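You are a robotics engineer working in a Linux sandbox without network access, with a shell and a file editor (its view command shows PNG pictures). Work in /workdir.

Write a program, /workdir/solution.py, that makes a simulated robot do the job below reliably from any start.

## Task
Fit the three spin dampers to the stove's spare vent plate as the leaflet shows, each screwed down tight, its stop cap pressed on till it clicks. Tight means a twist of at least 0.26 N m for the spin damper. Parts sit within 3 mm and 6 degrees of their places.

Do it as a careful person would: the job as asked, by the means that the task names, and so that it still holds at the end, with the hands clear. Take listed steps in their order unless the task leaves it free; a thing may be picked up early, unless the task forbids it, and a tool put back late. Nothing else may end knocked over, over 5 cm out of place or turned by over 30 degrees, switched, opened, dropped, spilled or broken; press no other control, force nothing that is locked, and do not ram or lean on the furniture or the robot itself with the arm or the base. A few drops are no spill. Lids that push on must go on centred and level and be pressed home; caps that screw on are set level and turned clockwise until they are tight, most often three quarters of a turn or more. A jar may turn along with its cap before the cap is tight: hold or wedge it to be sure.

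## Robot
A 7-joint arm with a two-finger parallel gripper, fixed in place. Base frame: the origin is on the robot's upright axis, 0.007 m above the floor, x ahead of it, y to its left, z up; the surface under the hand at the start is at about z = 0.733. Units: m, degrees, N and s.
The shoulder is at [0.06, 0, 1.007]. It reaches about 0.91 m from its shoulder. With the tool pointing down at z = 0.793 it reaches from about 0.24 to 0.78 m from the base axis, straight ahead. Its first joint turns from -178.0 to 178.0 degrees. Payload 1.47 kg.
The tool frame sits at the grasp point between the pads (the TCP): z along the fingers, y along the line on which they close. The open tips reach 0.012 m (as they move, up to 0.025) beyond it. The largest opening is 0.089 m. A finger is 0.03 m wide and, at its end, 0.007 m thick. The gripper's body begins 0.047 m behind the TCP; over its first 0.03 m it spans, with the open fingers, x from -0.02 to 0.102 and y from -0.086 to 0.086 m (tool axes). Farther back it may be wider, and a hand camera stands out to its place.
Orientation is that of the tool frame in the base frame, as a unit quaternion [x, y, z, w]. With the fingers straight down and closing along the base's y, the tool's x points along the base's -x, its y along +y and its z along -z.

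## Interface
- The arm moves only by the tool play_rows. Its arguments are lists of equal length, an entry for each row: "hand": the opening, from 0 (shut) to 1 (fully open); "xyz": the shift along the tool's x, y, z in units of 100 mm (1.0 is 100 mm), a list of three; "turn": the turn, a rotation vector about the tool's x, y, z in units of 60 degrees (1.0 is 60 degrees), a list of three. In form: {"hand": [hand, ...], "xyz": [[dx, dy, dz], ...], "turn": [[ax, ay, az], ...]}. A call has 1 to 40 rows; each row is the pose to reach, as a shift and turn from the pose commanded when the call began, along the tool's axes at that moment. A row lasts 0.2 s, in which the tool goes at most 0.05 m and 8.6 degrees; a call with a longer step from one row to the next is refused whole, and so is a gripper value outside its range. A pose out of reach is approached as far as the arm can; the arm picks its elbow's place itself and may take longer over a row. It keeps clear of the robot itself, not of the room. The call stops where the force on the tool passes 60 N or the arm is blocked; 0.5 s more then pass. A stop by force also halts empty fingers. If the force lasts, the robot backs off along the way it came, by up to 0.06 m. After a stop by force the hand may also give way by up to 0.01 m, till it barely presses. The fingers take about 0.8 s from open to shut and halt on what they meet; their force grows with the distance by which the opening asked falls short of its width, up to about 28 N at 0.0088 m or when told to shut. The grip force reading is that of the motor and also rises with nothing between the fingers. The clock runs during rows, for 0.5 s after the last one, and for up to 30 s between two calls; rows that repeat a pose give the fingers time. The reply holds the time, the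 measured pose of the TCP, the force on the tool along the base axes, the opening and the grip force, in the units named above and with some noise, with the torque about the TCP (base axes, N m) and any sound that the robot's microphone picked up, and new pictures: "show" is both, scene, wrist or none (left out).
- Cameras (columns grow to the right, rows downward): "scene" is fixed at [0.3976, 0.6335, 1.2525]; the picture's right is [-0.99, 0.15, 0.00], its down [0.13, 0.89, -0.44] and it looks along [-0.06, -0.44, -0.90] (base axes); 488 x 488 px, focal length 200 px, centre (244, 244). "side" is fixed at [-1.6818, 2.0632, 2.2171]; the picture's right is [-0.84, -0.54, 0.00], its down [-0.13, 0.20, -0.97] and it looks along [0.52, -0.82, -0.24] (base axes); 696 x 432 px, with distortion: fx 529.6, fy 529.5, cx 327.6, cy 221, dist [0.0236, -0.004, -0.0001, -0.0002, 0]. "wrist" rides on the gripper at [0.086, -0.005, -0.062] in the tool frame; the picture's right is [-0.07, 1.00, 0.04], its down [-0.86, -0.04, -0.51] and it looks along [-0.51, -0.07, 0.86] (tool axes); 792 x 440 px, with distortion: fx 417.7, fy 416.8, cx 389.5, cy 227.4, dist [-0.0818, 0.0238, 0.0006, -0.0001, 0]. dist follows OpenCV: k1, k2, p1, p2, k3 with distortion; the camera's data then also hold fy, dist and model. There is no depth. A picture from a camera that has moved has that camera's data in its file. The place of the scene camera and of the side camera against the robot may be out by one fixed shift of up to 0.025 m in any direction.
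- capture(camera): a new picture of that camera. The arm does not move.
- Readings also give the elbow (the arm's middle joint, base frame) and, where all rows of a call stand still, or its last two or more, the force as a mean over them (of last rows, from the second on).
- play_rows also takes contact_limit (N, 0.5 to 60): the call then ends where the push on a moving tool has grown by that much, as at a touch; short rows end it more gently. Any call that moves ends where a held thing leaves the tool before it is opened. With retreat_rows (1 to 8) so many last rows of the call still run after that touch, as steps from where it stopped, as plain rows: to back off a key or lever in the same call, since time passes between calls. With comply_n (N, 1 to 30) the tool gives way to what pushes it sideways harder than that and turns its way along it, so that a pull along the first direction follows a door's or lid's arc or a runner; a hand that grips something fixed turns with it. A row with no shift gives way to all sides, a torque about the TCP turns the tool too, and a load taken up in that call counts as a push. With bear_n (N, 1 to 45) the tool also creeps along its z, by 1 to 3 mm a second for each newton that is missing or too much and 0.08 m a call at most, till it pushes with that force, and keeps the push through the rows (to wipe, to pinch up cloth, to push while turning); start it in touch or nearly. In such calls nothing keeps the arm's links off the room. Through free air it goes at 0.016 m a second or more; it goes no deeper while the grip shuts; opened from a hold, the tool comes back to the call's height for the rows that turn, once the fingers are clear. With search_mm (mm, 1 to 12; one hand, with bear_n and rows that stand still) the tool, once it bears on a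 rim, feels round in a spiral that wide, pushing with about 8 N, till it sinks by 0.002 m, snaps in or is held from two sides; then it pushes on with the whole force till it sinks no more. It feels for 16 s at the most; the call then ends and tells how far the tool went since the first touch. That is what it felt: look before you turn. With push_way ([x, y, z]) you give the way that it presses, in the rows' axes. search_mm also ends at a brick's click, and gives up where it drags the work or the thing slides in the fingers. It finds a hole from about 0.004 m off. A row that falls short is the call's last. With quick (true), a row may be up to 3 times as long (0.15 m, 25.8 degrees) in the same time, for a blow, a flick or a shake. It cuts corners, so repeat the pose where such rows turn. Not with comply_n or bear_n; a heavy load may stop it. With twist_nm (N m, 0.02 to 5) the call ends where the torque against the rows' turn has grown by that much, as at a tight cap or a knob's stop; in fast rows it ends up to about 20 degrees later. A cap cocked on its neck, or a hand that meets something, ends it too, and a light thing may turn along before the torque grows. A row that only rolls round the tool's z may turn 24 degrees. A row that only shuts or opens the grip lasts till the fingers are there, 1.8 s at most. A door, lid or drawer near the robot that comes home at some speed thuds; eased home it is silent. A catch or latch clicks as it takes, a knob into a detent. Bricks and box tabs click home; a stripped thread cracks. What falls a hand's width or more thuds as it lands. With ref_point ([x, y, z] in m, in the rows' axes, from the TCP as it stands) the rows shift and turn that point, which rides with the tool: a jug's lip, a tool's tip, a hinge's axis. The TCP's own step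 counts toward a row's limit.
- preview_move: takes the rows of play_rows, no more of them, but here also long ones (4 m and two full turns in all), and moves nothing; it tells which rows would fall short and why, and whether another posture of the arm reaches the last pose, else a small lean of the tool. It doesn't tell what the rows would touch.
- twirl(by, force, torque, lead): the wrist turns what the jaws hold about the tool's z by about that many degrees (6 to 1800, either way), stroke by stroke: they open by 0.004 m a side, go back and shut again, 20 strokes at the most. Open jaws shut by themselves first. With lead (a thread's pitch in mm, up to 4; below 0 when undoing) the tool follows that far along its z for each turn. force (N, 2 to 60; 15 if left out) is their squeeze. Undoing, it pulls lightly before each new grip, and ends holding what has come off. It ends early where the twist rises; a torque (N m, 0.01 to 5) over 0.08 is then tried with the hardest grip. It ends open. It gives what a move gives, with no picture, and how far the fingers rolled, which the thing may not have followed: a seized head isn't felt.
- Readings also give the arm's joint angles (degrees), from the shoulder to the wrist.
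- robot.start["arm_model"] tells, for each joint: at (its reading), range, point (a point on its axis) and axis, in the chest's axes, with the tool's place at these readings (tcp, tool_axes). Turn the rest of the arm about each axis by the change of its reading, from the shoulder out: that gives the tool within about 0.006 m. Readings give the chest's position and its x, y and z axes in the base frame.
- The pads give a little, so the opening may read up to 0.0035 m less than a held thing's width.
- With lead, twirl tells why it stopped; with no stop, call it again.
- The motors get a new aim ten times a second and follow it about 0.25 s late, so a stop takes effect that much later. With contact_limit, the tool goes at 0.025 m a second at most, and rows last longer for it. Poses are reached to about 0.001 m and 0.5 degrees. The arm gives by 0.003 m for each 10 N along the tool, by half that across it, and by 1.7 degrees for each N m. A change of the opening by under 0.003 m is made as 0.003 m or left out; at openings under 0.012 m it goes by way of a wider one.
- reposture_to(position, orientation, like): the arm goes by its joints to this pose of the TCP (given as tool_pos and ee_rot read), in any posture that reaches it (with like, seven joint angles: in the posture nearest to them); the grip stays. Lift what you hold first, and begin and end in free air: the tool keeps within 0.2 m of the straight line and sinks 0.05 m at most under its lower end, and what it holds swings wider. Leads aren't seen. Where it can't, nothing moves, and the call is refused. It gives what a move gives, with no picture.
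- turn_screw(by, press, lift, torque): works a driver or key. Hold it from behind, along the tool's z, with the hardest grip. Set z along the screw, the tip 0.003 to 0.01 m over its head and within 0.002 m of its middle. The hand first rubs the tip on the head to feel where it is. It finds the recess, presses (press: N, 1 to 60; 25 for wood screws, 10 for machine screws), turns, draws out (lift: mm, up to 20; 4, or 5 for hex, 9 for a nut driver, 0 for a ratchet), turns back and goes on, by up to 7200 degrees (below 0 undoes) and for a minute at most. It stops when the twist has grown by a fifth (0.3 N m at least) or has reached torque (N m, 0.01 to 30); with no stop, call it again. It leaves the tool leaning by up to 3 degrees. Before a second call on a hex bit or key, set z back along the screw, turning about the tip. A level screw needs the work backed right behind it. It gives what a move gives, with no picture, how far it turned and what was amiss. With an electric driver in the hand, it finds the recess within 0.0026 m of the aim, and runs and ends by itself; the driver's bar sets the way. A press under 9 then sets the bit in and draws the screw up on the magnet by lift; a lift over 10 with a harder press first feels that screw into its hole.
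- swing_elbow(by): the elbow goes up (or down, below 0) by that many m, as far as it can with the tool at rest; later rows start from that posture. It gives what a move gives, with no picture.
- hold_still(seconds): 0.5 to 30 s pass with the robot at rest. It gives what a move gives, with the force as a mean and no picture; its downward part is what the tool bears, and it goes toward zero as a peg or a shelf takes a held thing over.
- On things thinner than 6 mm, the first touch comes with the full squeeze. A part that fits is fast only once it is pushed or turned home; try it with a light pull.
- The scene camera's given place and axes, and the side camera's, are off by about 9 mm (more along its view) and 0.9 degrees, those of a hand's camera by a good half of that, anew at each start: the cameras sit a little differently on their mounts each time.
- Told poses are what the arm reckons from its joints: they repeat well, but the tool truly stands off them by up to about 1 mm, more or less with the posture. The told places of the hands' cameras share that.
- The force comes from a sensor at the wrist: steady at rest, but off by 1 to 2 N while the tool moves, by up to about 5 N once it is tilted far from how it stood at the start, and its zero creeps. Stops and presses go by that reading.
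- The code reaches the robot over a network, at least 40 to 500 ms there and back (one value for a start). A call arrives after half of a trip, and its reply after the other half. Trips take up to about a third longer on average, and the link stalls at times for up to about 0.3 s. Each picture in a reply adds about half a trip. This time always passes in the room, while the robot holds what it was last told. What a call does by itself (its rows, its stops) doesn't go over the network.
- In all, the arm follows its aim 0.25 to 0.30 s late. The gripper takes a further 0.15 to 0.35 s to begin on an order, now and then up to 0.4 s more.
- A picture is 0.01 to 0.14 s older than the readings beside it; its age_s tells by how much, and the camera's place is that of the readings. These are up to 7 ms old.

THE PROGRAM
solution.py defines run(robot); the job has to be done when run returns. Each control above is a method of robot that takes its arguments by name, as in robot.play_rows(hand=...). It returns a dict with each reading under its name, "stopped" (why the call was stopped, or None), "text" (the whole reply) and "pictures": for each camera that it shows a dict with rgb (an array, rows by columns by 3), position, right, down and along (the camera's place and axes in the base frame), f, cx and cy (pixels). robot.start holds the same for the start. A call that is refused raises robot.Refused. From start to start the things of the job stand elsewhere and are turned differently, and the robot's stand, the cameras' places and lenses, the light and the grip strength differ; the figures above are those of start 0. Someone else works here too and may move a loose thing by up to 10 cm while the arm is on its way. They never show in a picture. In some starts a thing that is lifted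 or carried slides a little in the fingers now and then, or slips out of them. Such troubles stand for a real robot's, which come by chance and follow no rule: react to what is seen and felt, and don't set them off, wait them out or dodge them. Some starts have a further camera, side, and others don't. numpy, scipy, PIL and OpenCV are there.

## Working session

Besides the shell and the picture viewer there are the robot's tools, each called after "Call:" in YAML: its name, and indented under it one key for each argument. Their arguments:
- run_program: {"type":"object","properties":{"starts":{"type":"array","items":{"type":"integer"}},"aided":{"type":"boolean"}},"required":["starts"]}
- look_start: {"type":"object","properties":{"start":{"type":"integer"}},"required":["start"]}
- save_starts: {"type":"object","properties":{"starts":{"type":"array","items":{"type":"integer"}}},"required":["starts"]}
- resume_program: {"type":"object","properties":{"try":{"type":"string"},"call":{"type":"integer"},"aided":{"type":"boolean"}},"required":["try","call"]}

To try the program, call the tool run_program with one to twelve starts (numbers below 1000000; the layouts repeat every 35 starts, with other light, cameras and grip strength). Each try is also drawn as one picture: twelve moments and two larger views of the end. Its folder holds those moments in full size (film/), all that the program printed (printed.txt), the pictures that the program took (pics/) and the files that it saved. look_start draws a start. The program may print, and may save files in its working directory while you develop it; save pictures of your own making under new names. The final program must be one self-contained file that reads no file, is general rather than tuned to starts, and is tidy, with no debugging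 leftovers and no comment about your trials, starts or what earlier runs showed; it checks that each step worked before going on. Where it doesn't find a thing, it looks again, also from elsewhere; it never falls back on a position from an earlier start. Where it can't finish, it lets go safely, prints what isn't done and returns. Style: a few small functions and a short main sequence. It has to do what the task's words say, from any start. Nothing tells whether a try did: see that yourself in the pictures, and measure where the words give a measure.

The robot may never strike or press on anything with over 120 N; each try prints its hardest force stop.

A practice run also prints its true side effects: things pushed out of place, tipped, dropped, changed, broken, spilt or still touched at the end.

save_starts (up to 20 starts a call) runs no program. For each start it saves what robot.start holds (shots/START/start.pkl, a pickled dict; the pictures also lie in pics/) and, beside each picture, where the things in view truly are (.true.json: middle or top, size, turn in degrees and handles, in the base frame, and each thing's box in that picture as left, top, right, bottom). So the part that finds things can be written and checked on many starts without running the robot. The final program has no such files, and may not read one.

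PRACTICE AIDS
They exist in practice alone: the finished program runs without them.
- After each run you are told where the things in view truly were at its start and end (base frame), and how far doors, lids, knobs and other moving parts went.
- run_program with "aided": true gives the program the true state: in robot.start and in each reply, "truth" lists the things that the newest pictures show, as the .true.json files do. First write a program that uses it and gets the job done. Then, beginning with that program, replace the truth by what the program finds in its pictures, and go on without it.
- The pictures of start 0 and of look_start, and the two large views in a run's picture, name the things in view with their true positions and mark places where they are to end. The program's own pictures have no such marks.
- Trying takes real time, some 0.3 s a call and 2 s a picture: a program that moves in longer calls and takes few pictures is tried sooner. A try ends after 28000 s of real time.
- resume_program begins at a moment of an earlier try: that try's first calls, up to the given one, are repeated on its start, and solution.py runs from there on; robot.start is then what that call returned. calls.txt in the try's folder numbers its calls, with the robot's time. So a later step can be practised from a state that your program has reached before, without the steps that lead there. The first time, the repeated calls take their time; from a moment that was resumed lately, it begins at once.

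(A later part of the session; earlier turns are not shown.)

```bash
cd /workdir && cat src/e_bench.py
```

```text
@dataclass(eq=False)
class Part:
    kind: Kind
    pose: np.ndarray  # of its foot, with the scale in it
    agreement: float = 1.0

    @property
    def middle(self):
        return moved(self.pose, [0, 0, self.kind.height / 2])

    @property
    def solids(self):
        return [(self.pose, 0, 0, radius, 0, height) for radius, height in self.kind.body]

    def same_as(self, other):
        alike = other.kind is self.kind or other.kind.small and self.kind.small
        return alike and norm((other.middle - self.middle) * [1, 1, 0.6]) < 8


def distances(points, solids):
    """From each solid to each point. A solid is: pose, half length, half width, rounding, foot, top."""
    rows = []
    for pose, half_length, half_width, rounding, foot, top in solids:
        local = moved(inv(pose), points)
        beside = norm(np.maximum(abs(local[:, :2]) - [half_length, half_width], 0), axis=1) - rounding
        over = np.maximum(local[:, 2] - top, foot - local[:, 2])
        rows.append(np.hypot(np.maximum(beside, 0), np.maximum(over, 0)))
    return np.array(rows)


# ---------------------------------------------------------------- finding things

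def board_bearing(view):
    """The direction from the shoulder in which a picture shows the bluest patch within reach."""
    grid = plane_grid(shift(*SHOULDER[:2], ROUGH_TABLE_HEIGHT), 800, 800, 5)
    image, shown = view.flattened(grid)
    within_reach = abs(norm((grid - SHOULDER)[..., :2], axis=2) - 565) < 185
    blue = cv2.erode(np.where(shown & within_reach, blueness(image), -9).astype(np.float32), disc(7))
    return heading(grid[blue > blue.max() - 0.08].mean(0) - SHOULDER)


def calibrate(plate, views, reaches):
    """Fits the plate's pose and scale, and with them the camera's mount, to the vents in the pictures."""
    mount = View.mount

    def place(numbers):
        View.mount = mount @ shift(*numbers[5:8]) @ turn(*numbers[8:])
        return plate @ shift(*numbers[:3]) @ turn(z=numbers[3]) @ scaled(1 + numbers[4])

    return place(refine(vents_outline, place, [30, 30, 30, 10, 0.1, 5, 5, 5, 0.5, 0.5, 0.5], views, reaches))


def find_plate(arm):
    """Looks round from high up till the plate's vents show; gives its rough pose and that picture."""
    bearing = board_bearing(arm.look())
    for aside in (0, 25, -25, 55, -55, 90, -90):
        facing = shift(*SHOULDER[:2], ROUGH_TABLE_HEIGHT) @ turn(z=bearing + aside)
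        try:
            view = arm.look(pointing(moved(facing, [440, 0, 410]), lean=42))
        except Setback:
            continue
        grid = plane_grid(facing @ shift(600, 0, 37), 260, 500, 1.5)
        plate, strength = match_pattern(circles(*view.flattened(grid), 7, dark=True), grid, VENTS)
        if strength > 0.25:
            View.mount = np.eye(4)
            plate = calibrate(plate, [view], (4, 2))
            if agreement(vents_outline, plate, [view]) > 0.7:
                return plate, view
    raise Setback("the vent plate is nowhere to be seen")


def mosaic(views, grid):
    images, shown = zip(*(view.flattened(grid) for view in views))
    count = np.sum(shown, axis=0)
    return np.einsum("vijc,vij->ijc", images, shown) / np.maximum(count, 1)[..., None], count > 0


def facing_away(pose):
    """The level pose, or the same turned round, so that its y points away from the robot."""
    return pose if pose[:2, 1] @ pose[:2, 3] > 0 else pose @ turn(z=180)


def find_board(plane, views):
    """The pose of the blue board's top, which lies in the given plane, and its half sizes."""
    grid = plane_grid(plane, 560, 240, 2)
    image, shown = mosaic(views, grid)
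    level = np.percentile(blueness(image)[shown], [35, 88]) @ [0.4, 0.6]
    blue = cv2.morphologyEx(((blueness(image) > level) & shown).astype(np.uint8), cv2.MORPH_OPEN, disc(7))
    rim = max(cv2.findContours(blue, cv2.RETR_EXTERNAL, cv2.CHAIN_APPROX_NONE)[0], key=cv2.contourArea)[:, 0]
    centre, size, angle = cv2.minAreaRect(grid[rim[:, 1], rim[:, 0], :2].astype(np.float32))
    rough = facing_away(shift(*centre, plane[2, 3]) @ turn(z=angle + 90 * (size[0] < size[1])))
    half = np.array([max(size), min(size)]) / 2

    def place(numbers):
        return slid(rough, numbers) @ np.diag([*1 + numbers[3:] / half, 1, 1])

    numbers = refine(lambda eye: rectangle(*half, 0, 5, 20), place, [9, 9, 2, 9, 9], views, (8, 4, 2, 2))
    return slid(rough, numbers), half + numbers[3:] + 1


def find_table_edge(board, half, views):
    """A pose on the table's front edge, with its y pointing onto the table."""
    best = (0, board @ shift(y=-half[1] - 200))
    for angle in np.arange(-12, 12.1, 0.5):
        strip = board @ shift(0, -half[1] - 130, -BOARD_THICKNESS) @ turn(z=angle)
        image, shown = mosaic(views, plane_grid(strip, 300, 100, 2.5))
        tone = np.log(image + 12)
        steps = np.median(norm(tone[2:] - tone[:-2], axis=2) * (shown[2:] & shown[:-2]), axis=1)
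        if steps.max() > max(best[0], 0.15):
            best = (steps.max(), strip @ shift(y=2.5 * (steps.argmax() + 1) - 100))
    return best[1]


def yellowness(point, radius, views):
    image, shown = mosaic(views, plane_grid(shift(*point), radius, radius, 1))
    return -blueness(image[shown].mean(0)) if shown.any() else 0


def seen_in_all(finder, views, grid, radius):
    """A finder's response on a grid, as a mean over the pictures in which the nearest count most."""
    votes, weights = 0, 1e-9
    for view in views:
        image, shown = view.flattened(grid)
        weight = cv2.erode(shown.astype(np.uint8), disc(radius + 7)) * (400 / norm(grid - origin(view.pose), axis=2)) ** 5
        votes, weights = votes + weight * finder(image, shown, radius), weights + weight
    return votes / weights


class Bench:
    """What is known of the plate, the board and the parts, and the looks that keep it up to date."""

    def __init__(self, arm):
        self.arm, self.loose, self.fitted, self.mistaken = arm, [], [], []
        self.grip, self.tried = None, []  # the grip on the part in the hand, and the tool poses of those so far
        self.latest, self.complete = [], {}  # wide pictures: the last, and for each kind the last with none missing

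    def set_up(self):
        """Finds the plate, the board and the parts, and measures how the camera sits on the hand."""
        arm = self.arm
        self.plate, overview = find_plate(arm)
        self.board, self.board_half = facing_away(rigid(self.plate)) @ shift(0, -40, -26), np.array([400, 200])
        arm.free_height = self.board[2, 3] + 185
        far = [overview, *self.close_views(moved(self.board, [0, 0, 190]))]
        self.plate = calibrate(self.plate, far, (45, 8, 4, 2))
        front = facing_away(rigid(self.plate))
        near = self.close_views(moved(front, [0, -25, 20]))
        near += [arm.look(pointing(moved(front, [0, -60, 130]), roll, lean)) for roll, lean in ((90, 25), (0, 40))]
        self.lookout = self.board
        views = self.wide_views()
        self.plate = calibrate(self.plate, far + near + views, (30, 8, 4, 2, 2))
        if min(agreement(vents_outline, self.plate, group) for group in (far, near, views)) < 0.7:
            raise Setback("the pictures of the plate do not agree")
        self.scale = norm(self.plate[:3, 0])
        self.board, self.board_half = find_board(facing_away(rigid(self.plate @ shift(z=-26))) @ shift(y=-50), views)
        self.table_edge = find_table_edge(self.board, self.board_half, views)
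        self.grey = yellowness(origin(self.plate), 40, views)
        arm.free_height = self.board[2, 3] + 170
        self.complete = dict.fromkeys(KINDS, views)
        self.find_parts(views)

    def wide_views(self, aside=0):
        """Pictures straight down from along the board."""
        eyes = np.add([(-290, -40), (-145, -95), (0, -40), (145, -95), (290, -40)], (60 * aside, -40 * aside))
        poses = [self.lookout @ shift(*eye, 400) @ turn(x=180) @ inv(self.arm.camera) for eye in eyes]
        views = [self.arm.look(pose) for pose in poses if self.arm.posture(pose) is not None]
        self.latest = self.latest if aside else views
        return views

    def close_views(self, point):
        """Pictures of a point from three sides; at the board's ends the camera keeps to the inside."""
        along = moved(inv(self.board), point)[0]
        views = []
        for roll in (0, -75, -150) if along > 280 else (0, 75, 150) if along < -280 else (-110, 0, 110):
            poses = (pointing(point, roll, lean) @ shift(z=-125) for lean in (*range(0, 50, 5), -10, -20))
            pose = next((pose for pose in poses if crowding(self, pose, (WIDEST,), [self.leaflet(20)]) < np.inf), None)
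            if pose is None:
                raise Setback("a place is too far off to be looked at")
            views.append(self.arm.look(pose))
        return views

    def survey(self, aside=0):
        """Finds the plate and the loose parts anew."""
        views = self.wide_views(aside)
        self.mistaken = [] if aside else self.mistaken
        grid = plane_grid(self.board @ shift(z=31 * self.scale), 500, 220, 1.5)
        rings = rigid(match_pattern(circles(*mosaic(views, grid), 41 * self.scale / 1.5), grid, STUDS)[0])
        rings = rings @ turn(z=180 * (rings[:3, 0] @ self.plate[:3, 0] < 0)) @ scaled(self.scale)
        self.follow_plate(views, shift(z=self.plate[2, 3] - rings[2, 3]) @ rings)
        self.find_parts(views)
        self.complete.update({kind: views for kind in KINDS if not aside and not self.missing(kind)})

    def follow_plate(self, views, *guesses):
        """Finds the plate near its last place or a guess; gives how far it has slid, and takes that up."""
        outline = partial(plate_outline, [stud for kind, stud in self.fitted if kind is DAMPER])
        guesses += tuple(self.plate @ shift(*way) for way in ((0, 0), (6, 6), (6, -6), (-6, 6), (-6, -6)))
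        poses = [slid(guess, refine(outline, partial(slid, guess), [3, 3, 2], views, (8, 4, 2, 2))) for guess in guesses]
        pose = max(poses, key=lambda pose: agreement(outline, pose, views))
        chance = np.mean([agreement(outline, pose @ shift(*way), views) for way in product((-5, 5), repeat=2)])
        if agreement(outline, pose, views) < chance + 0.1:
            raise Setback("the plate is not where it was")
        slide = norm(moved(pose, STUDS) - moved(self.plate, STUDS), axis=1).max()
        if slide > 0.7 and len(views) > 1:
            self.plate = pose
        return slide

    def candidates(self, views, finder, radius, height):
        """Points on the table, the board or the plate where a finder responds, the clearest first."""
        half_length, half_width = self.board_half + [150, 90]
        grids = np.array([plane_grid(self.board @ shift(0, -60, level + height), half_length, half_width, 1.5)
                          for level in (-BOARD_THICKNESS, 0, 26)])
        on_plate = self.on_plate(grids[0])
        layers = np.array([seen_in_all(finder, views, grid, radius * self.scale / 1.5) for grid in grids])
        layers *= [~on_plate, ~on_plate, on_plate]
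        points = np.take_along_axis(grids, layers.argmax(0)[None, ..., None], axis=0)[0]
        return list(zip(*peaks(layers.max(0), points, int(1.4 * radius) | 1, 0.2)))

    def find_parts(self, views):
        """Lists the loose parts that the pictures show, the surest first."""
        self.loose = []
        for sought, finder, height, least in ((SCREEN, circles, 2, 0.58), (DAMPER, circles, 7, 0.45), (CAP, dark_spots, 6, 0.4)):
            found = []
            places = [place for place in self.candidates(views, finder, sought.radius, height) if self.vacant(place[0])]
            for point, strength in places[:20 if sought is CAP else 6]:
                kind = COLLAR if sought is CAP and self.brass(point, views) else sought
                if kind is not CAP or self.vacant(point, 42):
                    part = locate(kind, self.scale, point + [0, 0, kind.height / 2 - height], views, 10, 5,
                                  known=self.mistaken)
                    found += [(part.agreement + strength, part)] * int(part.agreement > max(least, 0.85 - strength))
            for _, part in sorted(found, key=lambda entry: -entry[0]):
                if self.missing(part.kind) and self.vacant(part.middle):
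                    self.loose.append(part)

    def find_strays(self, kind):
        """Looks closely for missing parts where the pictures have changed since none was missing."""
        masks = [view.changes_since(earlier) for view, earlier in zip(self.latest, self.complete[kind])]
        for point, _ in self.candidates(masks, blobs, kind.radius, kind.height / 2)[:8]:
            if self.missing(kind) and moved(inv(self.table_edge), point)[1] > 0:
                with suppress(Setback):
                    self.measure(kind, point, 30)

    def measure(self, kind, point, span):
        """Looks closely for an unlisted part near a point; lists and gives it, and corrects its neighbours."""
        views, known = self.close_views(point), self.loose + self.stacked()
        part = locate(kind, self.scale, point, views, span, known=known)
        if part.agreement < 0.65 and kind is SCREEN:
            tumbled = locate(kind, self.scale, point, views, 36, tilts=range(30, 181, 15), known=known)
            part = tumbled if tumbled.agreement > part.agreement + 0.1 else part
        if part.agreement < 0.57 or kind.small and self.brass(part.middle, views) != (kind is COLLAR):
            raise Setback(f"a {kind.name} is not where it seemed to be")
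        for other in self.loose:
            if norm(other.middle - part.middle) < 45 + other.kind.radius + kind.radius:
                rest = [part] + [third for third in known if third is not other]
                closer = locate(other.kind, self.scale, other.middle, views, 10, known=rest)
                other.pose = closer.pose if closer.agreement > 0.57 else other.pose
        self.loose.append(part)
        return part

    def brass(self, point, views):
        return yellowness(point, 6, views) > self.grey + 0.28

    def missing(self, kind):
        return sum(part.kind is kind for part in self.loose + self.stacked()) < len(STUDS)

    def on_plate(self, points):
        return (abs(moved(inv(self.plate), points)[..., :2]) < [156, 48]).all(-1)

    def vacant(self, point, from_studs=10):
        """Whether a further loose part could lie here."""
        return (moved(inv(self.table_edge), point)[1] > 3
                and norm(moved(inv(self.plate), point)[:2] - STUDS[:, :2], axis=1).min() > from_studs
                and all(norm((point - part.middle)[:2]) > part.kind.radius * self.scale + 2 for part in self.loose))

    def seat(self, kind, stud):
        return self.plate @ shift(*STUDS[stud, :2], kind.seat)

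    def stacked(self):
        return [Part(kind, self.seat(kind, stud), 1) for kind, stud in self.fitted]

    def floors(self):
        return [(self.board, 2000, 2000, 0, -99, -BOARD_THICKNESS), (self.board, *self.board_half, 0, -99, 0)]

    def leaflet(self, margin=0):
        """The room taken by the leaflet, which stands behind the board and leans back."""
        foot = max([self.board_half[1]] + [moved(inv(self.board), part.middle)[1] + part.kind.radius for part in self.loose])
        return self.board @ shift(y=foot + 15) @ turn(x=-20) @ shift(y=100), 330, 100, margin, -99, 290

    def obstacles(self, without):
        solids = [(self.plate, 160, 50, 10, -26, -14), (self.plate, 147, 39, 10, -26, 0), self.leaflet()]
        for stud in (self.plate @ shift(*stud) for stud in STUDS):
            solids += [(stud, 0, 0, 6, 0, 62)] + [(stud @ turn(z=way) @ shift(y=38), 10, 0, 2.5, 0, 4) for way in range(0, 360, 30)]
        return solids + [solid for part in self.loose + self.stacked() if part is not without for solid in part.solids]
```

```bash
cd /workdir && cat src/f_plan.py src/g_act.py
```

```text
# ---------------------------------------------------------------- choosing grips

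@dataclass
class Grip:
    kind: Kind
    held: np.ndarray         # the part's pose in the tool frame
    width: float
    ready: bool              # whether the part can go onto a stud as it is held
    pitch: float             # of the tool as it sets the part down; above 0 the camera is on top
    tool: np.ndarray = None  # the tool's pose as it takes the part
    opening: float = None    # before it shuts


@lru_cache
def hand_points(opening):
    points = []
    for block in hand_blocks(opening):
        spacing = 3 if block[2][1] > 0 else 9
        box = np.array(list(product(*(np.linspace(*ends, int(np.ptp(ends) / spacing) + 2) for ends in block))))
        points.append(box[(box[..., None] == np.array(block)).any((1, 2))])
    return np.vstack(points)


def bottoms(kind, held, width, tool):
    """The heights of the lowest points of a held part and of the hand, each with a margin."""
    return moved(tool @ held, kind.rims)[:, 2].min() - 0.7, moved(tool, hand_points(round(width)))[:, 2].min() - 1.5


def awkwardness(lean):
    return abs(lean) / 6 + 1.3 * max(abs(lean) - 55, 0)


def resting_pitch(kind, held, width):
    """A cost, and the pitch of the tool that leaves a held part upright, or else on its side or head."""
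    options = [(np.inf, 0)]
    for pitch in range(-50, 76, 5):
        tool = turn(x=180) @ turn(y=pitch)
        askew = tilt(tool @ held)
        askew = min(askew, 180 - askew) if kind is COLLAR else askew
        if askew < kind.rights_itself or kind.small and abs(askew - 90) < 21 or askew > 172:
            fall = max(np.subtract(*bottoms(kind, held, width, tool)), 0)
            outcome = 45 * (askew / kind.rights_itself) ** 2 if askew < kind.rights_itself else 60 + abs(askew - 90)
            options += [(outcome + 4 * fall + awkwardness(pitch), pitch)] * int(fall < 5)
    return min(options)


def pinches(kind, ready):
    """Where the pads may meet a part: a cost, the tool's axes there in the part's frame, and the width."""
    plain = shift(z=kind.hold) @ turn(x=180)
    if ready:
        return [(0, plain, kind.width)]
    options = [(0, plain @ turn(y=lean), kind.width) for lean in range(5, 360, 5)]
    if kind is SCREEN:
        options += [(8, shift(z=1) @ turn(y=lean), 2 * kind.radius) for lean in range(0, 360, 5)]
    for skew, lean in product(range(0, 180, 15), range(0, 360, 45)) if kind.small else ():
        axes = shift(z=kind.height / 2) @ turn(x=skew) @ turn(y=lean)
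        across = moved(inv(axes), kind.rims)[:, 1]
        options.append((15 + 15 * (skew % 90 > 0), axes @ shift(y=across.min() + np.ptp(across) / 2), np.ptp(across)))
    return options


@lru_cache
def grips(kind, scale, ready):
    """The ways to have a part between the pads, each with a cost, the plainest first."""
    options = []
    for (extra, axes, width), aside, depth in product(pinches(kind, ready), (0, 7, -7, 11, -11, 13, -13), (4, 2.5)):
        held = shift(aside, 0, tip_depth(width * scale) - depth) @ scaled(scale) @ inv(axes)
        if distances(hand_points(round(width * scale + 4)), Part(kind, held).solids).min() > 0.8:
            cost, pitch = resting_pitch(kind, held, width * scale)
            options.append((cost + extra + abs(aside) ** 3 / 120 + 3 * (4 - depth), Grip(kind, held, width * scale, ready, pitch)))
    return sorted(options, key=lambda option: option[0])


def crowding(bench, tool, openings, solids):
    """How tight it is round the hand: 0 with room on all sides, infinite if it does not fit or reach."""
    points = moved(tool, np.vstack([hand_points(round(opening)) for opening in openings]))
    if distances(points, bench.floors()).min() < 1.2:
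        return np.inf
    near = distances(points[::40], solids).min(1) < 60
    gaps = distances(points, [solid for solid, counts in zip(solids, near) if counts] + bench.floors()).min(1)
    joints = bench.arm.posture(tool) if gaps.min() > 0.8 else None
    if joints is None or distances(bench.arm.forward(joints)[2][5:6], bench.floors() + solids).min() < 65:
        return np.inf
    return np.maximum(5 - gaps, 0).sum()


def accessible(bench, tool, opening, solids):
    """Whether the hand can come down to this pose from free air."""
    overhead = bench.arm.above(tool)
    return all(crowding(bench, pose, (opening,), solids) < np.inf for pose in np.linspace(tool, overhead, 4))


def choose_grip(bench, part):
    """The best grip that has room and lets the part go to a stud, or else be laid better; or None."""
    solids, least, best = bench.obstacles(without=part), np.inf, None
    pose = part.pose if part.kind is DAMPER else part.pose @ turn(z=heading(-part.pose[2, :2]))
    for ready in (True, False):
        for basic, grip in grips(part.kind, bench.scale, ready) if best is None else ():
            for yaw, room in product(range(0, 360, 90 if part.kind is DAMPER else 15), (14, 7)) if basic < least - 3 else ():
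                tool = pose @ turn(z=yaw) @ inv(grip.held)
                cost = basic + awkwardness(slant(tool)) + abs(roll_of(tool)) / 60 + (14 - room) / 2
                if slant(tool) > (45 if ready and part.kind is not DAMPER else 70) or cost > least - 3:
                    continue
                grip = replace(grip, tool=tool, opening=grip.width + room)
                cost += crowding(bench, tool, (grip.opening, grip.width), solids)
                cost += 8 * sum(norm(origin(tool - old)) < 9 and abs(tool[:3, 1] @ old[:3, 1]) > 0.85 for old in bench.tried)
                if (cost < least - 0.5 and accessible(bench, tool @ shift(z=-APPROACH), grip.opening, solids)
                        and (ready or choose_rest(bench, grip, without=part) is not None)):
                    least, best = cost, grip
    return best


def choose_rest(bench, grip, without=None):
    """A tool pose that sets the held part down on a free spot of the board; or None."""
    radius, solids = grip.kind.radius * bench.scale, bench.obstacles(without)
    spots = plane_grid(bench.board, *bench.board_half - radius - 10, 15).reshape(-1, 3)
    apart = distances(spots, solids).min(0)
    room = np.minimum(apart, (bench.board_half - abs(moved(inv(bench.board), spots)[:, :2])).min(1))
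    costs = (abs(norm((spots - SHOULDER)[:, :2], axis=1) - 560) / 10 + norm(spots - origin(grip.tool), axis=1) / 30
             - np.minimum(room - radius, 45) - np.minimum(apart, 120) / 3)
    for index, roll in product(np.argsort(costs)[:60:2], sorted(range(-150, 151, 30), key=abs)):
        tool = pointing(spots[index], roll) @ turn(y=grip.pitch)
        down = spots[index] - Part(grip.kind, tool @ grip.held).middle
        down[2] = spots[index, 2] - min(bottoms(grip.kind, grip.held, grip.width, tool))
        tool, opening = shift(*down) @ tool, grip.width + 14
        if room[index] > radius + 5 and crowding(bench, tool, (opening,), solids) < 6 and accessible(bench, tool, opening, solids):
            return tool
    return None


# ---------------------------------------------------------------- taking and setting down

def remeasure(bench, part):
    bench.loose.remove(part)
    bench.mistaken.append(part)
    found = bench.measure(part.kind, part.middle, 14 + part.kind.radius / 3)
    bench.mistaken.remove(part)
    return found


def pick(bench, part, grip):
    arm, kind = bench.arm, part.kind
    arm.go(opening=grip.opening)
    view = arm.look(grip.tool @ shift(z=-APPROACH))

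    def place(numbers):
        return shift(*grip.tool[:3, :2] @ numbers) @ part.pose

    slide = refine(kind.outline, place, [2, 2], [view], (6, 3, 2))
    if norm(slide) > 2.5 or agreement(kind.outline, place(slide), [view]) < 0.4:
        raise Setback(f"the {kind.name} has been moved")
    bench.tried.append(grip.tool)
    arm.move(grip.tool @ shift(z=-18), step=5, contact_limit=6)
    arm.move(grip.tool, step=2, contact_limit=6)
    arm.go(opening=0)
    if not (arm.holds(grip.width) if grip.ready else arm.width > 6):
        arm.go(opening=grip.opening)
        raise Setback(f"the fingers did not get the {kind.name}")
    bench.grip, bench.tried = grip, []
    bench.loose.remove(part)
    arm.move(arm.over(arm.pose, arm.pose[2, 3] + 35), step=6)


def let_go(bench):
    """Opens the fingers a little and draws them back."""
    arm, bench.grip = bench.arm, None
    arm.go(opening=arm.width + 9)
    arm.move(arm.pose @ shift(z=-30), step=6)


def set_down(bench, rest=None):
    """Puts the part in the hand on a free spot of the board; gives it as it should now lie."""
    arm, grip = bench.arm, bench.grip
    rest = choose_rest(bench, grip) if rest is None else rest
    if rest is None:
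        raise Setback(f"there is no room to put the {grip.kind.name} down")
    arm.travel(shift(z=12) @ rest)
    arm.go(rest, step=1.5, contact_limit=4)
    part = Part(grip.kind, arm.pose @ grip.held)
    bench.loose.append(part)
    let_go(bench)
    return part


def put_back(bench):
    set_down(bench, bench.grip.tool)


def put_below(bench):
    arm = bench.arm
    arm.go(shift(z=bench.board[2, 3] - BOARD_THICKNESS - arm.pose[2, 3]) @ arm.pose, step=5, contact_limit=4)
    let_go(bench)


def choose_part(bench, kind):
    """A part of this kind and a grip for it, or else one of another kind that is in the way."""
    stock = [part for part in bench.loose if part.kind is kind]
    stock.sort(key=lambda part: (not bench.on_plate(part.middle), tilt(part.pose) // 30))
    gaps = {other: min(norm(other.middle - part.middle) for part in stock) - other.kind.radius - kind.radius
            for other in bench.loose if stock and other.kind is not kind}
    for part in stock + [other for other in sorted(gaps, key=gaps.get) if gaps[other] < 40]:
        part = remeasure(bench, part)
        grip = choose_grip(bench, part)
        if grip:
            return part, grip
    raise Setback(f"there is no room to grip a {kind.name}" if stock else f"no loose {kind.name} is to be seen")


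def fetch(bench, kind):
    """Ends with a part held upright from above; one that cannot be taken so is first laid better."""
    if bench.missing(kind):
        bench.find_strays(kind)
    for _ in range(6):
        part, grip = choose_part(bench, kind)
        pick(bench, part, grip)
        if grip.ready and part.kind is kind:
            return
        set_down(bench)
    raise Setback(f"the {kind.name} will not stand upright")


# ---------------------------------------------------------------- fitting

def over_stud(bench, stud, held):
    """The tool's pose when the held part's foot is on the stud's top, with the camera to the side."""
    top = moved(bench.plate, STUDS[stud] + [0, 0, STUD_HEIGHT])
    tool = pointing(top, 75 if moved(inv(bench.board), top)[0] < 0 else -75)
    return tool @ shift(*-origin(held))


def thread_on(bench, stud):
    """Slides the part in the hand down a stud as far as it goes freely, and lets go of it."""
    arm, kind = bench.arm, bench.grip.kind
    entry = over_stud(bench, stud, bench.grip.held)
    view = arm.look(shift(z=15) @ entry)
    view.hide(moved(arm.measured @ bench.grip.held, circle(kind.radius + 4, kind.height / 3)[:, 0]))
    if bench.follow_plate([view]) > 5:
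        raise Setback("the plate has been moved")
    arm.clicks = 0
    way = (STUD_HEIGHT - FREE_SEAT.get(kind, kind.seat)) * bench.scale
    for feel in ({"comply_n": 1}, {"search_mm": 4}, {"search_mm": 6}, None):
        for depth, step in ((min(22, way - 4), 1.5), (way - 6, 4), (way - 0.5, 1.5)):
            left = arm.pose[2, 3] - entry[2, 3] + depth
            if left > 1 and not arm.go(shift(z=-left) @ arm.pose, step=step, contact_limit=4):
                break
        gone = entry[2, 3] - arm.measured[2, 3]
        if gone > way - min(7, way / 2):
            return let_go(bench)
        if feel and gone > -6:
            arm.go(rest=5, bear_n=7, **feel)
    raise Setback(f"the {kind.name} does not go onto the stud")


def seen_on(bench, kind, stud):
    """The part of this kind that sits on the stud, at its place or on its way there; else None."""
    seat = bench.seat(kind, stud)
    views = bench.close_views(moved(seat, [0, 0, kind.height / 2]))
    bench.follow_plate(views)
    lifts = np.arange(0, FREE_SEAT.get(kind, kind.seat) - kind.seat + 1, 2)
    guesses = [bench.seat(kind, stud) @ shift(z=lift) @ turn(z=spin) for lift in lifts for spin in kind.spins]
    part = max((settle(kind, guess, views) for guess in guesses), key=lambda part: part.agreement)
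    off = moved(inv(bench.seat(kind, stud)), part.middle) - [0, 0, kind.height / 2]
    least = max(0.38, settle(SCREEN, bench.seat(SCREEN, stud), views).agreement) if kind is DAMPER else 0.53
    sits = part.agreement > least and norm(off[:2]) < 3 and -3 < off[2] < lifts[-1] + 4 and tilt(part.pose) < 8
    return part if sits else None


def twist(arm, readings=3):
    return np.mean([arm.call(arm.robot.hold_still, seconds=0.5)["ft_torque"][2] for _ in range(readings)])


def tighten(arm, slack):
    """Turns on in small steps, and tells whether the twist came up to tight."""
    felt = []
    while len(felt) < 15 or len(felt) < 90 and np.mean(felt[-10:]) > 0.07:
        arm.go(arm.pose @ turn(z=0.8))
        felt.append(arm.reply["ft_torque"][2] - slack)
        if felt[-1] > TIGHT and twist(arm) - slack > TIGHT:
            return True
    return False


def screw_down(bench, damper, stud):
    """Turns the damper clockwise by its wings, stroke by stroke, till it is tight on the collar."""
    arm, width = bench.arm, DAMPER.width * bench.scale
    sink = LEAD * bench.scale / 360
    height, home = damper.pose[2, 3], bench.seat(DAMPER, stud)[2, 3]
    axis = origin(bench.seat(DAMPER, stud))[:2]
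    over_foot = 22 * bench.scale + tip_depth(width)

    def hand(roll, foot):
        return pointing(np.r_[axis, foot + over_foot], roll)

    roll = (heading(hand(0, 0)[:3, 0]) - heading(damper.pose[:3, 0]) + 160) % 90 - 160
    arm.go(opening=width + 14)
    arm.travel(hand(roll, height + 25))
    arm.move(hand(roll, height), step=3, contact_limit=6)
    snug = False
    for _ in range(24):
        slack = twist(arm, 6) if snug else 0
        arm.go(opening=0)
        if not arm.holds(width):
            raise Setback("the fingers did not get the damper's wings")
        if snug and tighten(arm, slack):
            return let_go(bench)
        snug = False
        while not snug and roll_of(arm.pose) < 150:
            target = min(roll_of(arm.pose) + 110, 160)
            snug = not arm.go(hand(target, height - (target - roll) * sink - 1),
                              swing=3 if height - home < 2 else 5, twist_nm=0.1)
        reached = roll_of(arm.measured)
        height = max(height - (reached - roll) * sink, home)
        roll = (reached + 160) % 90 - 160
        arm.go(opening=width + 14)
        for back in ((reached + roll) / 2, roll):
            arm.move(hand(back, height), swing=8)
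    raise Setback("the damper does not come tight")


def press_cap(bench, stud):
    """Presses the cap with the shut finger tips, harder and harder, till it clicks."""
    arm = bench.arm
    top = moved(bench.seat(CAP, stud), [0, 0, CAP.height])
    arm.go(opening=0)
    arm.travel(pointing(top) @ shift(z=-tip_depth(0) - 12))
    if arm.go(shift(z=-17) @ arm.pose, step=1, contact_limit=3):
        raise Setback("the fingers did not meet the stop cap")
    for force in (8, 14, 20, 26, 32, 38, 45, 38):
        if not arm.clicks:
            arm.go(rest=10, bear_n=force, comply_n=2)
    if not arm.clicks:
        arm.go(shift(z=-10) @ arm.pose, step=1, comply_n=2, contact_limit=12)
    arm.go(rest=12, bear_n=2, comply_n=2)
    arm.move(shift(z=35) @ arm.pose, step=5)
    arm.go(opening=WIDEST)
    if not arm.clicks:
        raise Setback("the stop cap did not click")


def fit(bench, kind, stud, attempt):
    """Brings a part of this kind onto the stud, fastens it if it needs that, and sees that it sits."""
    if attempt or kind is not SCREEN and bench.fitted[-1][0] is not kind:
        bench.survey(aside=(0, 0, 0, 1, 0, -1)[attempt % 6])
    part = seen_on(bench, kind, stud) if attempt else None
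    if part is None:
        fetch(bench, kind)
        thread_on(bench, stud)
        part = seen_on(bench, kind, stud)
    if part and kind in FREE_SEAT:
        screw_down(bench, part, stud) if kind is DAMPER else press_cap(bench, stud)
        part = seen_on(bench, kind, stud)
    if part is None or part.pose[2, 3] > bench.seat(kind, stud)[2, 3] + 3:
        raise Setback(f"the {kind.name} does not sit right on its stud")
    bench.fitted.append((kind, stud))


# ---------------------------------------------------------------- the job

def recover(bench):
    """After a setback: puts down what the hand holds and leaves it open in free air."""
    arm = bench.arm
    for put_down in (set_down, put_back, put_below):
        with suppress(Setback):
            if bench.grip and arm.call(arm.robot.hold_still, seconds=1)["width"] > 0.003:
                put_down(bench)
    bench.grip = None
    with suppress(Setback):
        arm.go(opening=max(arm.width + 9, 28) if arm.opening == 0 else None)
        arm.go(arm.above(arm.pose), step=15)
        arm.go(opening=WIDEST)


def persist(bench, step, what):
    """Tries a step till it works; otherwise says what is not done. Tells whether it worked."""
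    for attempt in range(ATTEMPTS):
        try:
            step(attempt)
            return True
        except Setback as setback:
            reason = setback
            recover(bench)
    print(f"Not done: {what}, because {reason}.")
    return False


def run(robot):
    bench = Bench(Arm(robot))
    if not persist(bench, lambda attempt: bench.set_up(), "the whole job"):
        return
    studs = range(len(STUDS))
    for kind in KINDS:
        studs = [stud for stud in studs
                 if persist(bench, partial(fit, bench, kind, stud), f"one stud's {kind.name} and all that goes over it")]
    with suppress(Setback):
        bench.arm.rise(bench.arm.free_height + 80)
```

```bash
cd /workdir && cat src/x_debug.py; cat lg.py
```

```text
# ================================================================ DEBUG TAIL
import pickle, traceback, sys
np.set_printoptions(suppress=True, precision=1, linewidth=250)
_LOG = open('log.txt', 'w'); _PICS = []; _S = dict(depth=0, t=0, n=0, truth=[], setbacks=[])
def _log(*a): print('%4d %4d' % (_S['n'], _S['t']) + ' ' * _S['depth'], *a, file=_LOG, flush=True)
def _d(x):
    if isinstance(x, Part):
        t = [t for t in _S['truth'] if t['name'] == x.kind.name and norm(np.multiply(t['centre'], 1000) - x.middle) < 15]
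        return '%s@%s t%.0f q%.2f' % (x.kind.name.split()[1], x.middle, tilt(x.pose), x.agreement) + (' err%s tt%d' % (x.middle - np.multiply(t[0]['centre'], 1000), t[0]['tilt']) if t else '')
    if isinstance(x, Grip): return 'grip lean%.0f slant%.0f roll%.0f mid%s w%.0f open%.0f pitch%d' % (slant(x.held), slant(x.tool), roll_of(x.tool), Part(x.kind, x.held).middle, x.width, x.opening, x.pitch)
    if isinstance(x, Kind): return x.name
    if isinstance(x, np.ndarray) and x.ndim == 1: return str(x)
    if isinstance(x, (float, np.floating)): return '%.3f' % x
    if isinstance(x, (int, bool, str, type(None))): return str(x)
    return ''
def _wrap(owner, name, enter=True, callers=None):
    space = owner if isinstance(owner, dict) else None
    f = space[name] if space else getattr(owner, name)
    def g(*a, **k):
        if callers and sys._getframe(1).f_code.co_name not in callers: return f(*a, **k)
        if enter: _log('>' + name, *[_d(x) for x in a])
        _S['depth'] += 1
        try: r = f(*a, **k)
        except Setback as e:
            if not hasattr(e, 'seen'): e.seen = 1; _log('!!SETBACK', name, e); _S['setbacks'].append(str(e)[:34])
            raise
        finally: _S['depth'] -= 1
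        if r is not None or name in ('seen_on', 'follow_plate'): _log('<' + name, _d(r) or (r if isinstance(r, np.ndarray) and r.ndim == 1 else ''))
        if name == 'find_parts':
            _S['bench'] = a[0]
            _log('  plate', origin(a[0].plate), 's %.3f' % a[0].scale, 'mount', origin(View.mount), [(t['centre'], t['yaw']) for t in _S['truth'] if t['name'] == 'vent plate'])
            for p in a[0].loose: _log('  .', _d(p))
        return r
    if space: space[name] = g
    else: setattr(owner, name, g)
for _n in 'fit pick put_back put_below set_down thread_on seen_on screw_down tighten press_cap recover'.split():
    if _n in globals(): _wrap(globals(), _n)
for _n in 'choose_grip twist in_hand'.split():
    if _n in globals(): _wrap(globals(), _n, False)
_wrap(globals(), 'agreement', False, ('pick', 'set_up', 'find_plate', 'in_hand'))
_wrap(globals(), 'refine', False, ('pick', 'in_hand'))
_wrap(globals(), 'locate', False, ('measure',))
for _n in ('survey', 'find_parts', 'follow_plate', 'measure', 'find_strays'): _wrap(Bench, _n, _n not in ('find_parts', 'follow_plate'))
_wrap(globals(), 'settle', False, ('seen_on',))
_wrap(globals(), 'yellowness', False, ('set_up',))
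def max(*a, **k):
    import builtins
    r = builtins.max(*a, **k)
    if isinstance(r, Part) and sys._getframe(1).f_code.co_name == 'seen_on': _log('best', _d(r))
    return r
class _Robot:
    def __init__(s, r): s.r = r; s.start = r.start; s.Refused = r.Refused; s.last = r.start
    def __getattr__(s, name):
        def g(**k):
            r = getattr(s.r, name)(**k); _S['n'] += 1; _S['t'] = r.get('time_s', _S['t'])
            if name == 'capture':
                _S['truth'] = r.get('truth', []); pic = {a: b for a, b in r['pictures']['wrist'].items() if a != 'rgb'}
                pic['rgb'] = cv2.imencode('.jpg', r['pictures']['wrist']['rgb'], [cv2.IMWRITE_JPEG_QUALITY, 97, cv2.IMWRITE_JPEG_SAMPLING_FACTOR, cv2.IMWRITE_JPEG_SAMPLING_FACTOR_444])[1]
                b = _S.get('bench'); gr = getattr(b, 'grip', None)
                _PICS.append(dict(n=_S['n'], tag=[f.name for f in traceback.extract_stack()[-12:] if f.name not in ('g', 'look', '<listcomp>')][-3:], pic=pic, width=s.last['width'] * 1000, truth=_S['truth'],
                    tool=frame(1000 * np.array(s.last['tool_pos']), Rotation.from_quat(s.last['ee_rot'])), plate=b and b.plate, held=gr and (gr.kind.name, gr.held)))
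                return r
            s.last = r; opt = {a: b for a, b in k.items() if a not in ('hand', 'xyz', 'turn', 'position', 'orientation', 'like', 'seconds')}
            extra = [l[:200] for l in r['text'].split('\n') if not l.startswith(('time', 'tool_pos', 'ee_rot', 'wrist_f', 'ft_t', 'width', 'gripper_f', 'joint', 'elbow', 'chest', 'truth', 'mean f', 'picture'))]
            if name != 'hold_still':
                _log('~', name[:4], opt or '', 1000 * np.array(r['tool_pos']), 'j' + ','.join('%.0f' % j for j in r['joint angles'][2:]) if abs(r['ee_rot'][2]) + abs(r['ee_rot'][3]) > 0.2 else 'j7 %.0f' % r['joint angles'][6], 'F', np.array(r['wrist_force']), 'Tz', r['ft_torque'][2], 'w %.1f' % (r['width'] * 1000), *extra)
            return r
        return g
_run = run
def run(robot):
    try: _run(_Robot(robot))
    except Exception: _log(traceback.format_exc()); print('CRASH', traceback.format_exc()[-250:])
    b = _S.get('bench'); print('fitted', b and len(b.fitted), _S['setbacks'][:6])
    pickle.dump(dict(log=_PICS, mount=View.mount, start={k: v for k, v in robot.start.items() if k != 'pictures'},
                     bench=b and {k: v for k, v in vars(b).items() if k in ('plate', 'scale', 'board', 'board_half', 'table_edge', 'grey')}), open('data.pkl', 'wb'))
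import sys,re,glob
# usage: lg.py RUN [START [from to]]
run=sys.argv[1]
if len(sys.argv)>3:
    a,b=int(sys.argv[3]),int(sys.argv[4])
    for l in open(f'runs/{run}_start{sys.argv[2]}/log.txt'):
        w=l.split()
        if w and w[0].isdigit() and a<=int(w[0])<=b and not (len(sys.argv)>5 and '~' in l and not re.search('stopped|heard|bear|short',l)):
            print(w[0],re.sub(r'\s+',' ',' '.join(w[2:])).replace('~ play','~').replace("'contact_limit'",'cl').replace('the force on the tool changed by as much as was asked','FORCE').replace('[ ','[').replace(' ]',']')[:170].split('; the commanded')[0])
else:
    for p in sorted(glob.glob(f'runs/{run}_start'+(sys.argv[2] if len(sys.argv)>2 else '*')),key=lambda p:int(p.split('start')[1])):
        o=[]
        for l in open(p+'/log.txt'):
            w=l.split()
            if 'SETBACK' in l: o.append(w[0]+' !'+' '.join(w[4:])[:44].replace('the ',''))
            elif '<choose_grip' in l and 'lean0' not in l: o.append(w[0]+' '+w[4])
            elif 'search_mm' in l: o.append(w[0]+' search')
            elif 'heard' in l and 'snap' not in l and 'w 8' not in l: o.append(w[0]+' '+l.split('heard:')[1].strip()[:20])
            elif 'DROP' in l: o.append('\n  '+w[0]+' DROP '+w[4]+' %.1f'%float(w[5]))
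            elif '>find_strays' in l: o.append('strays')
            elif "'comply_n': 1}" in l: o.append(w[0]+' bear')
            elif 'Traceback' in l: o.append('CRASH')
        seen={}; u=[]
        for x in o:
            k=x.split(' ',1)[-1] if '!' in x or x=='strays' else None; seen[k]=seen.get(k,0)+1
            if k is None or seen[k]<=2: u.append(x.replace(' is not where it seemed to be',' not there'))
        print(p.split('_')[1],'; '.join(u),{k[:25]:n for k,n in seen.items() if k and n>2} or '')
```

```bash
cd /workdir && ls runs/022_start53 runs/022_start53/film | head -40; python lg.py 022; python lg.py 022 52 205 235
```

```text
runs/022_start53:
calls.txt
data.pkl
film
film.png
log.txt
pics
printed.txt
solution.py

runs/022_start53/film:
00_0s.png
01_67s.png
02_114s.png
03_163s.png
04_280s.png
05_444s.png
06_687s.png
07_896s.png
08_1110s.png
09_1297s.png
10_1598s.png
11_1946s.png
start35 111 lean15; 864 !stop cap has been moved 
start38 121 !spark screen has been moved; 161 thud stopped in row ; 161 !part slipped out of fingers; 364 thud stopped: the he; 364 !part slipped out of fingers; 662 lean35; 927 lean170; 952 lean80 
start42 40 lean15; 220 !brass collar has been moved 
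start51 75 lean5; 429 lean10; 748 bear; 827 lean125; 852 lean30 
start52 110 lean15; 224 !fingers did not get brass collar; 501 bear; 503 search; 840 bear; 872 lean35 
start53 111 lean20; 779 lean90; 804 lean30 
start55 42 lean20; 137 lean10; 247 !brass collar has been moved; 634 lean10 
start57 225 lean90; 250 lean85; 326 !spin damper has been moved; 507 bear; 509 search; 900 bear 
206 ~ repo [452.2 408.9 913.4] j7 110 F [0. 0.5 0.] Tz 0.01 w 25.2
207 <follow_plate 0.297
207 best collar@[452.2 409.2 788.] t1 q0.72 err[0.2 0.2 0.] tt0
207 <seen_on collar@[452.2 409.2 788.] t1 q0.72 err[0.2 0.2 0.] tt0
207 >fit brass collar 1 0
207 >measure brass collar [417.7 234. 752.4] 16.833
208 ~ repo [417.9 234.2 917.5] j7 -110 F [-0.3 0.7 -0.4] Tz 0.02 w 25.2
209 ~ [417.5 233.8 877.3] j7 -110 F [-0.2 0.5 -0.4] Tz 0.01 w 25.2
211 ~ repo [417.7 233.7 877.5] j7 -0 F [-0.2 0.6 -0.3] Tz 0.01 w 25.2
213 ~ repo [417.5 234.2 877.7] j7 110 F [0.1 0.6 -0.7] Tz 0.01 w 25.2
214 <locate collar@[418.1 234.1 751.9] t0 q0.87 err[1.1 0.1 -0.1] tt0
214 <locate collar@[439.9 290.9 751.9] t0 q0.89 err[0.9 -0.1 -0.1] tt0
214 <locate cap@[395.7 197.1 743.] t89 q0.80 err[0.7 0.1 -0.] tt90
214 <measure collar@[418.1 234.1 751.9] t0 q0.87 err[1.1 0.1 -0.1] tt0
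214 <choose_grip grip lean0 slant0 roll8 mid[0. -0. 22.] w17 open31 pitch0
214 >pick collar@[418.1 234.1 751.9] t0 q0.87 err[1.1 0.1 -0.1] tt0 grip lean0 slant0 roll8 mid[0. -0. 22.] w17 open31 pitch0
215 ~ [417.6 234.3 877.7] j7 110 F [0. 0.6 -0.6] Tz 0.01 w 30.0
216 ~ [417. 233.7 917.8] j7 109 F [-0.3 0.5 -0.2] Tz 0.01 w 30.0
217 ~ repo [417.2 234. 917.6] j7 7 F [-0.1 0.6 -0.2] Tz 0.01 w 30.0
218 ~ [418.4 234.3 867.4] j7 8 F [-0.2 0.7 -0.2] Tz 0.01 w 30.0
219 ~ {cl: 8} [418.1 233.9 814.] j7 9 F [-0.2 0.8 -0.6] Tz 0.01 w 30.0
220 <refine [-0.5 0.1]
220 <agreement 0.888
221 ~ {cl: 6} [418. 233.9 791.7] j7 8 F [-0.1 0.6 -0.5] Tz 0.01 w 30.0
222 ~ {cl: 6} [417.9 234.4 773.6] j7 8 F [-0.4 0.6 -0.8] Tz 0.01 w 30.0
223 ~ [417.9 234.4 773.6] j7 8 F [-0.2 0.8 -0.7] Tz 0.02 w 0.0
224 ~ [417.9 234.4 773.6] j7 8 F [-0.3 0.8 -0.7] Tz 0.01 w 30.8
224 !!SETBACK pick the fingers did not get the brass collar
224 >recover
225 ~ [418. 234.4 773.6] j7 8 F [-0.3 0.9 -0.4] Tz 0.01 w 30.8
226 ~ [417.8 234.5 918.2] j7 8 F [-0.4 0.4 -0.1] Tz 0.01 w 30.8
227 ~ [417.9 234.6 917.7] j7 8 F [-0.1 0.5 -1.] Tz 0.01 w 88.8
227 >fit brass collar 1 1
227 >survey
228 ~ [417.5 234. 942.2] j7 8 F [-0.6 0.9 -0.4] Tz 0.01 w 88.8
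229 ~ repo [244.4 474.6 1048.2] j1,128,-36,42,60 F [-0.1 0.5 -0.5] Tz -0.03 w 88.8
231 ~ repo [295.3 329. 1048.9] j4,150,-20,36,34 F [-0.1 0.5 -0.7] Tz -0.03 w 88.8
233 ~ repo [430.8 254.1 1049.5] j-0,146,-0,28,-3 F [-0.4 0.9 -0.5] Tz -0.06 w 88.8
235 ~ repo [482. 107.9 1048.5] j-4,145,22,34,-42 F [-0.3 0.7 -0.5] Tz -0.05 w 88.8
```

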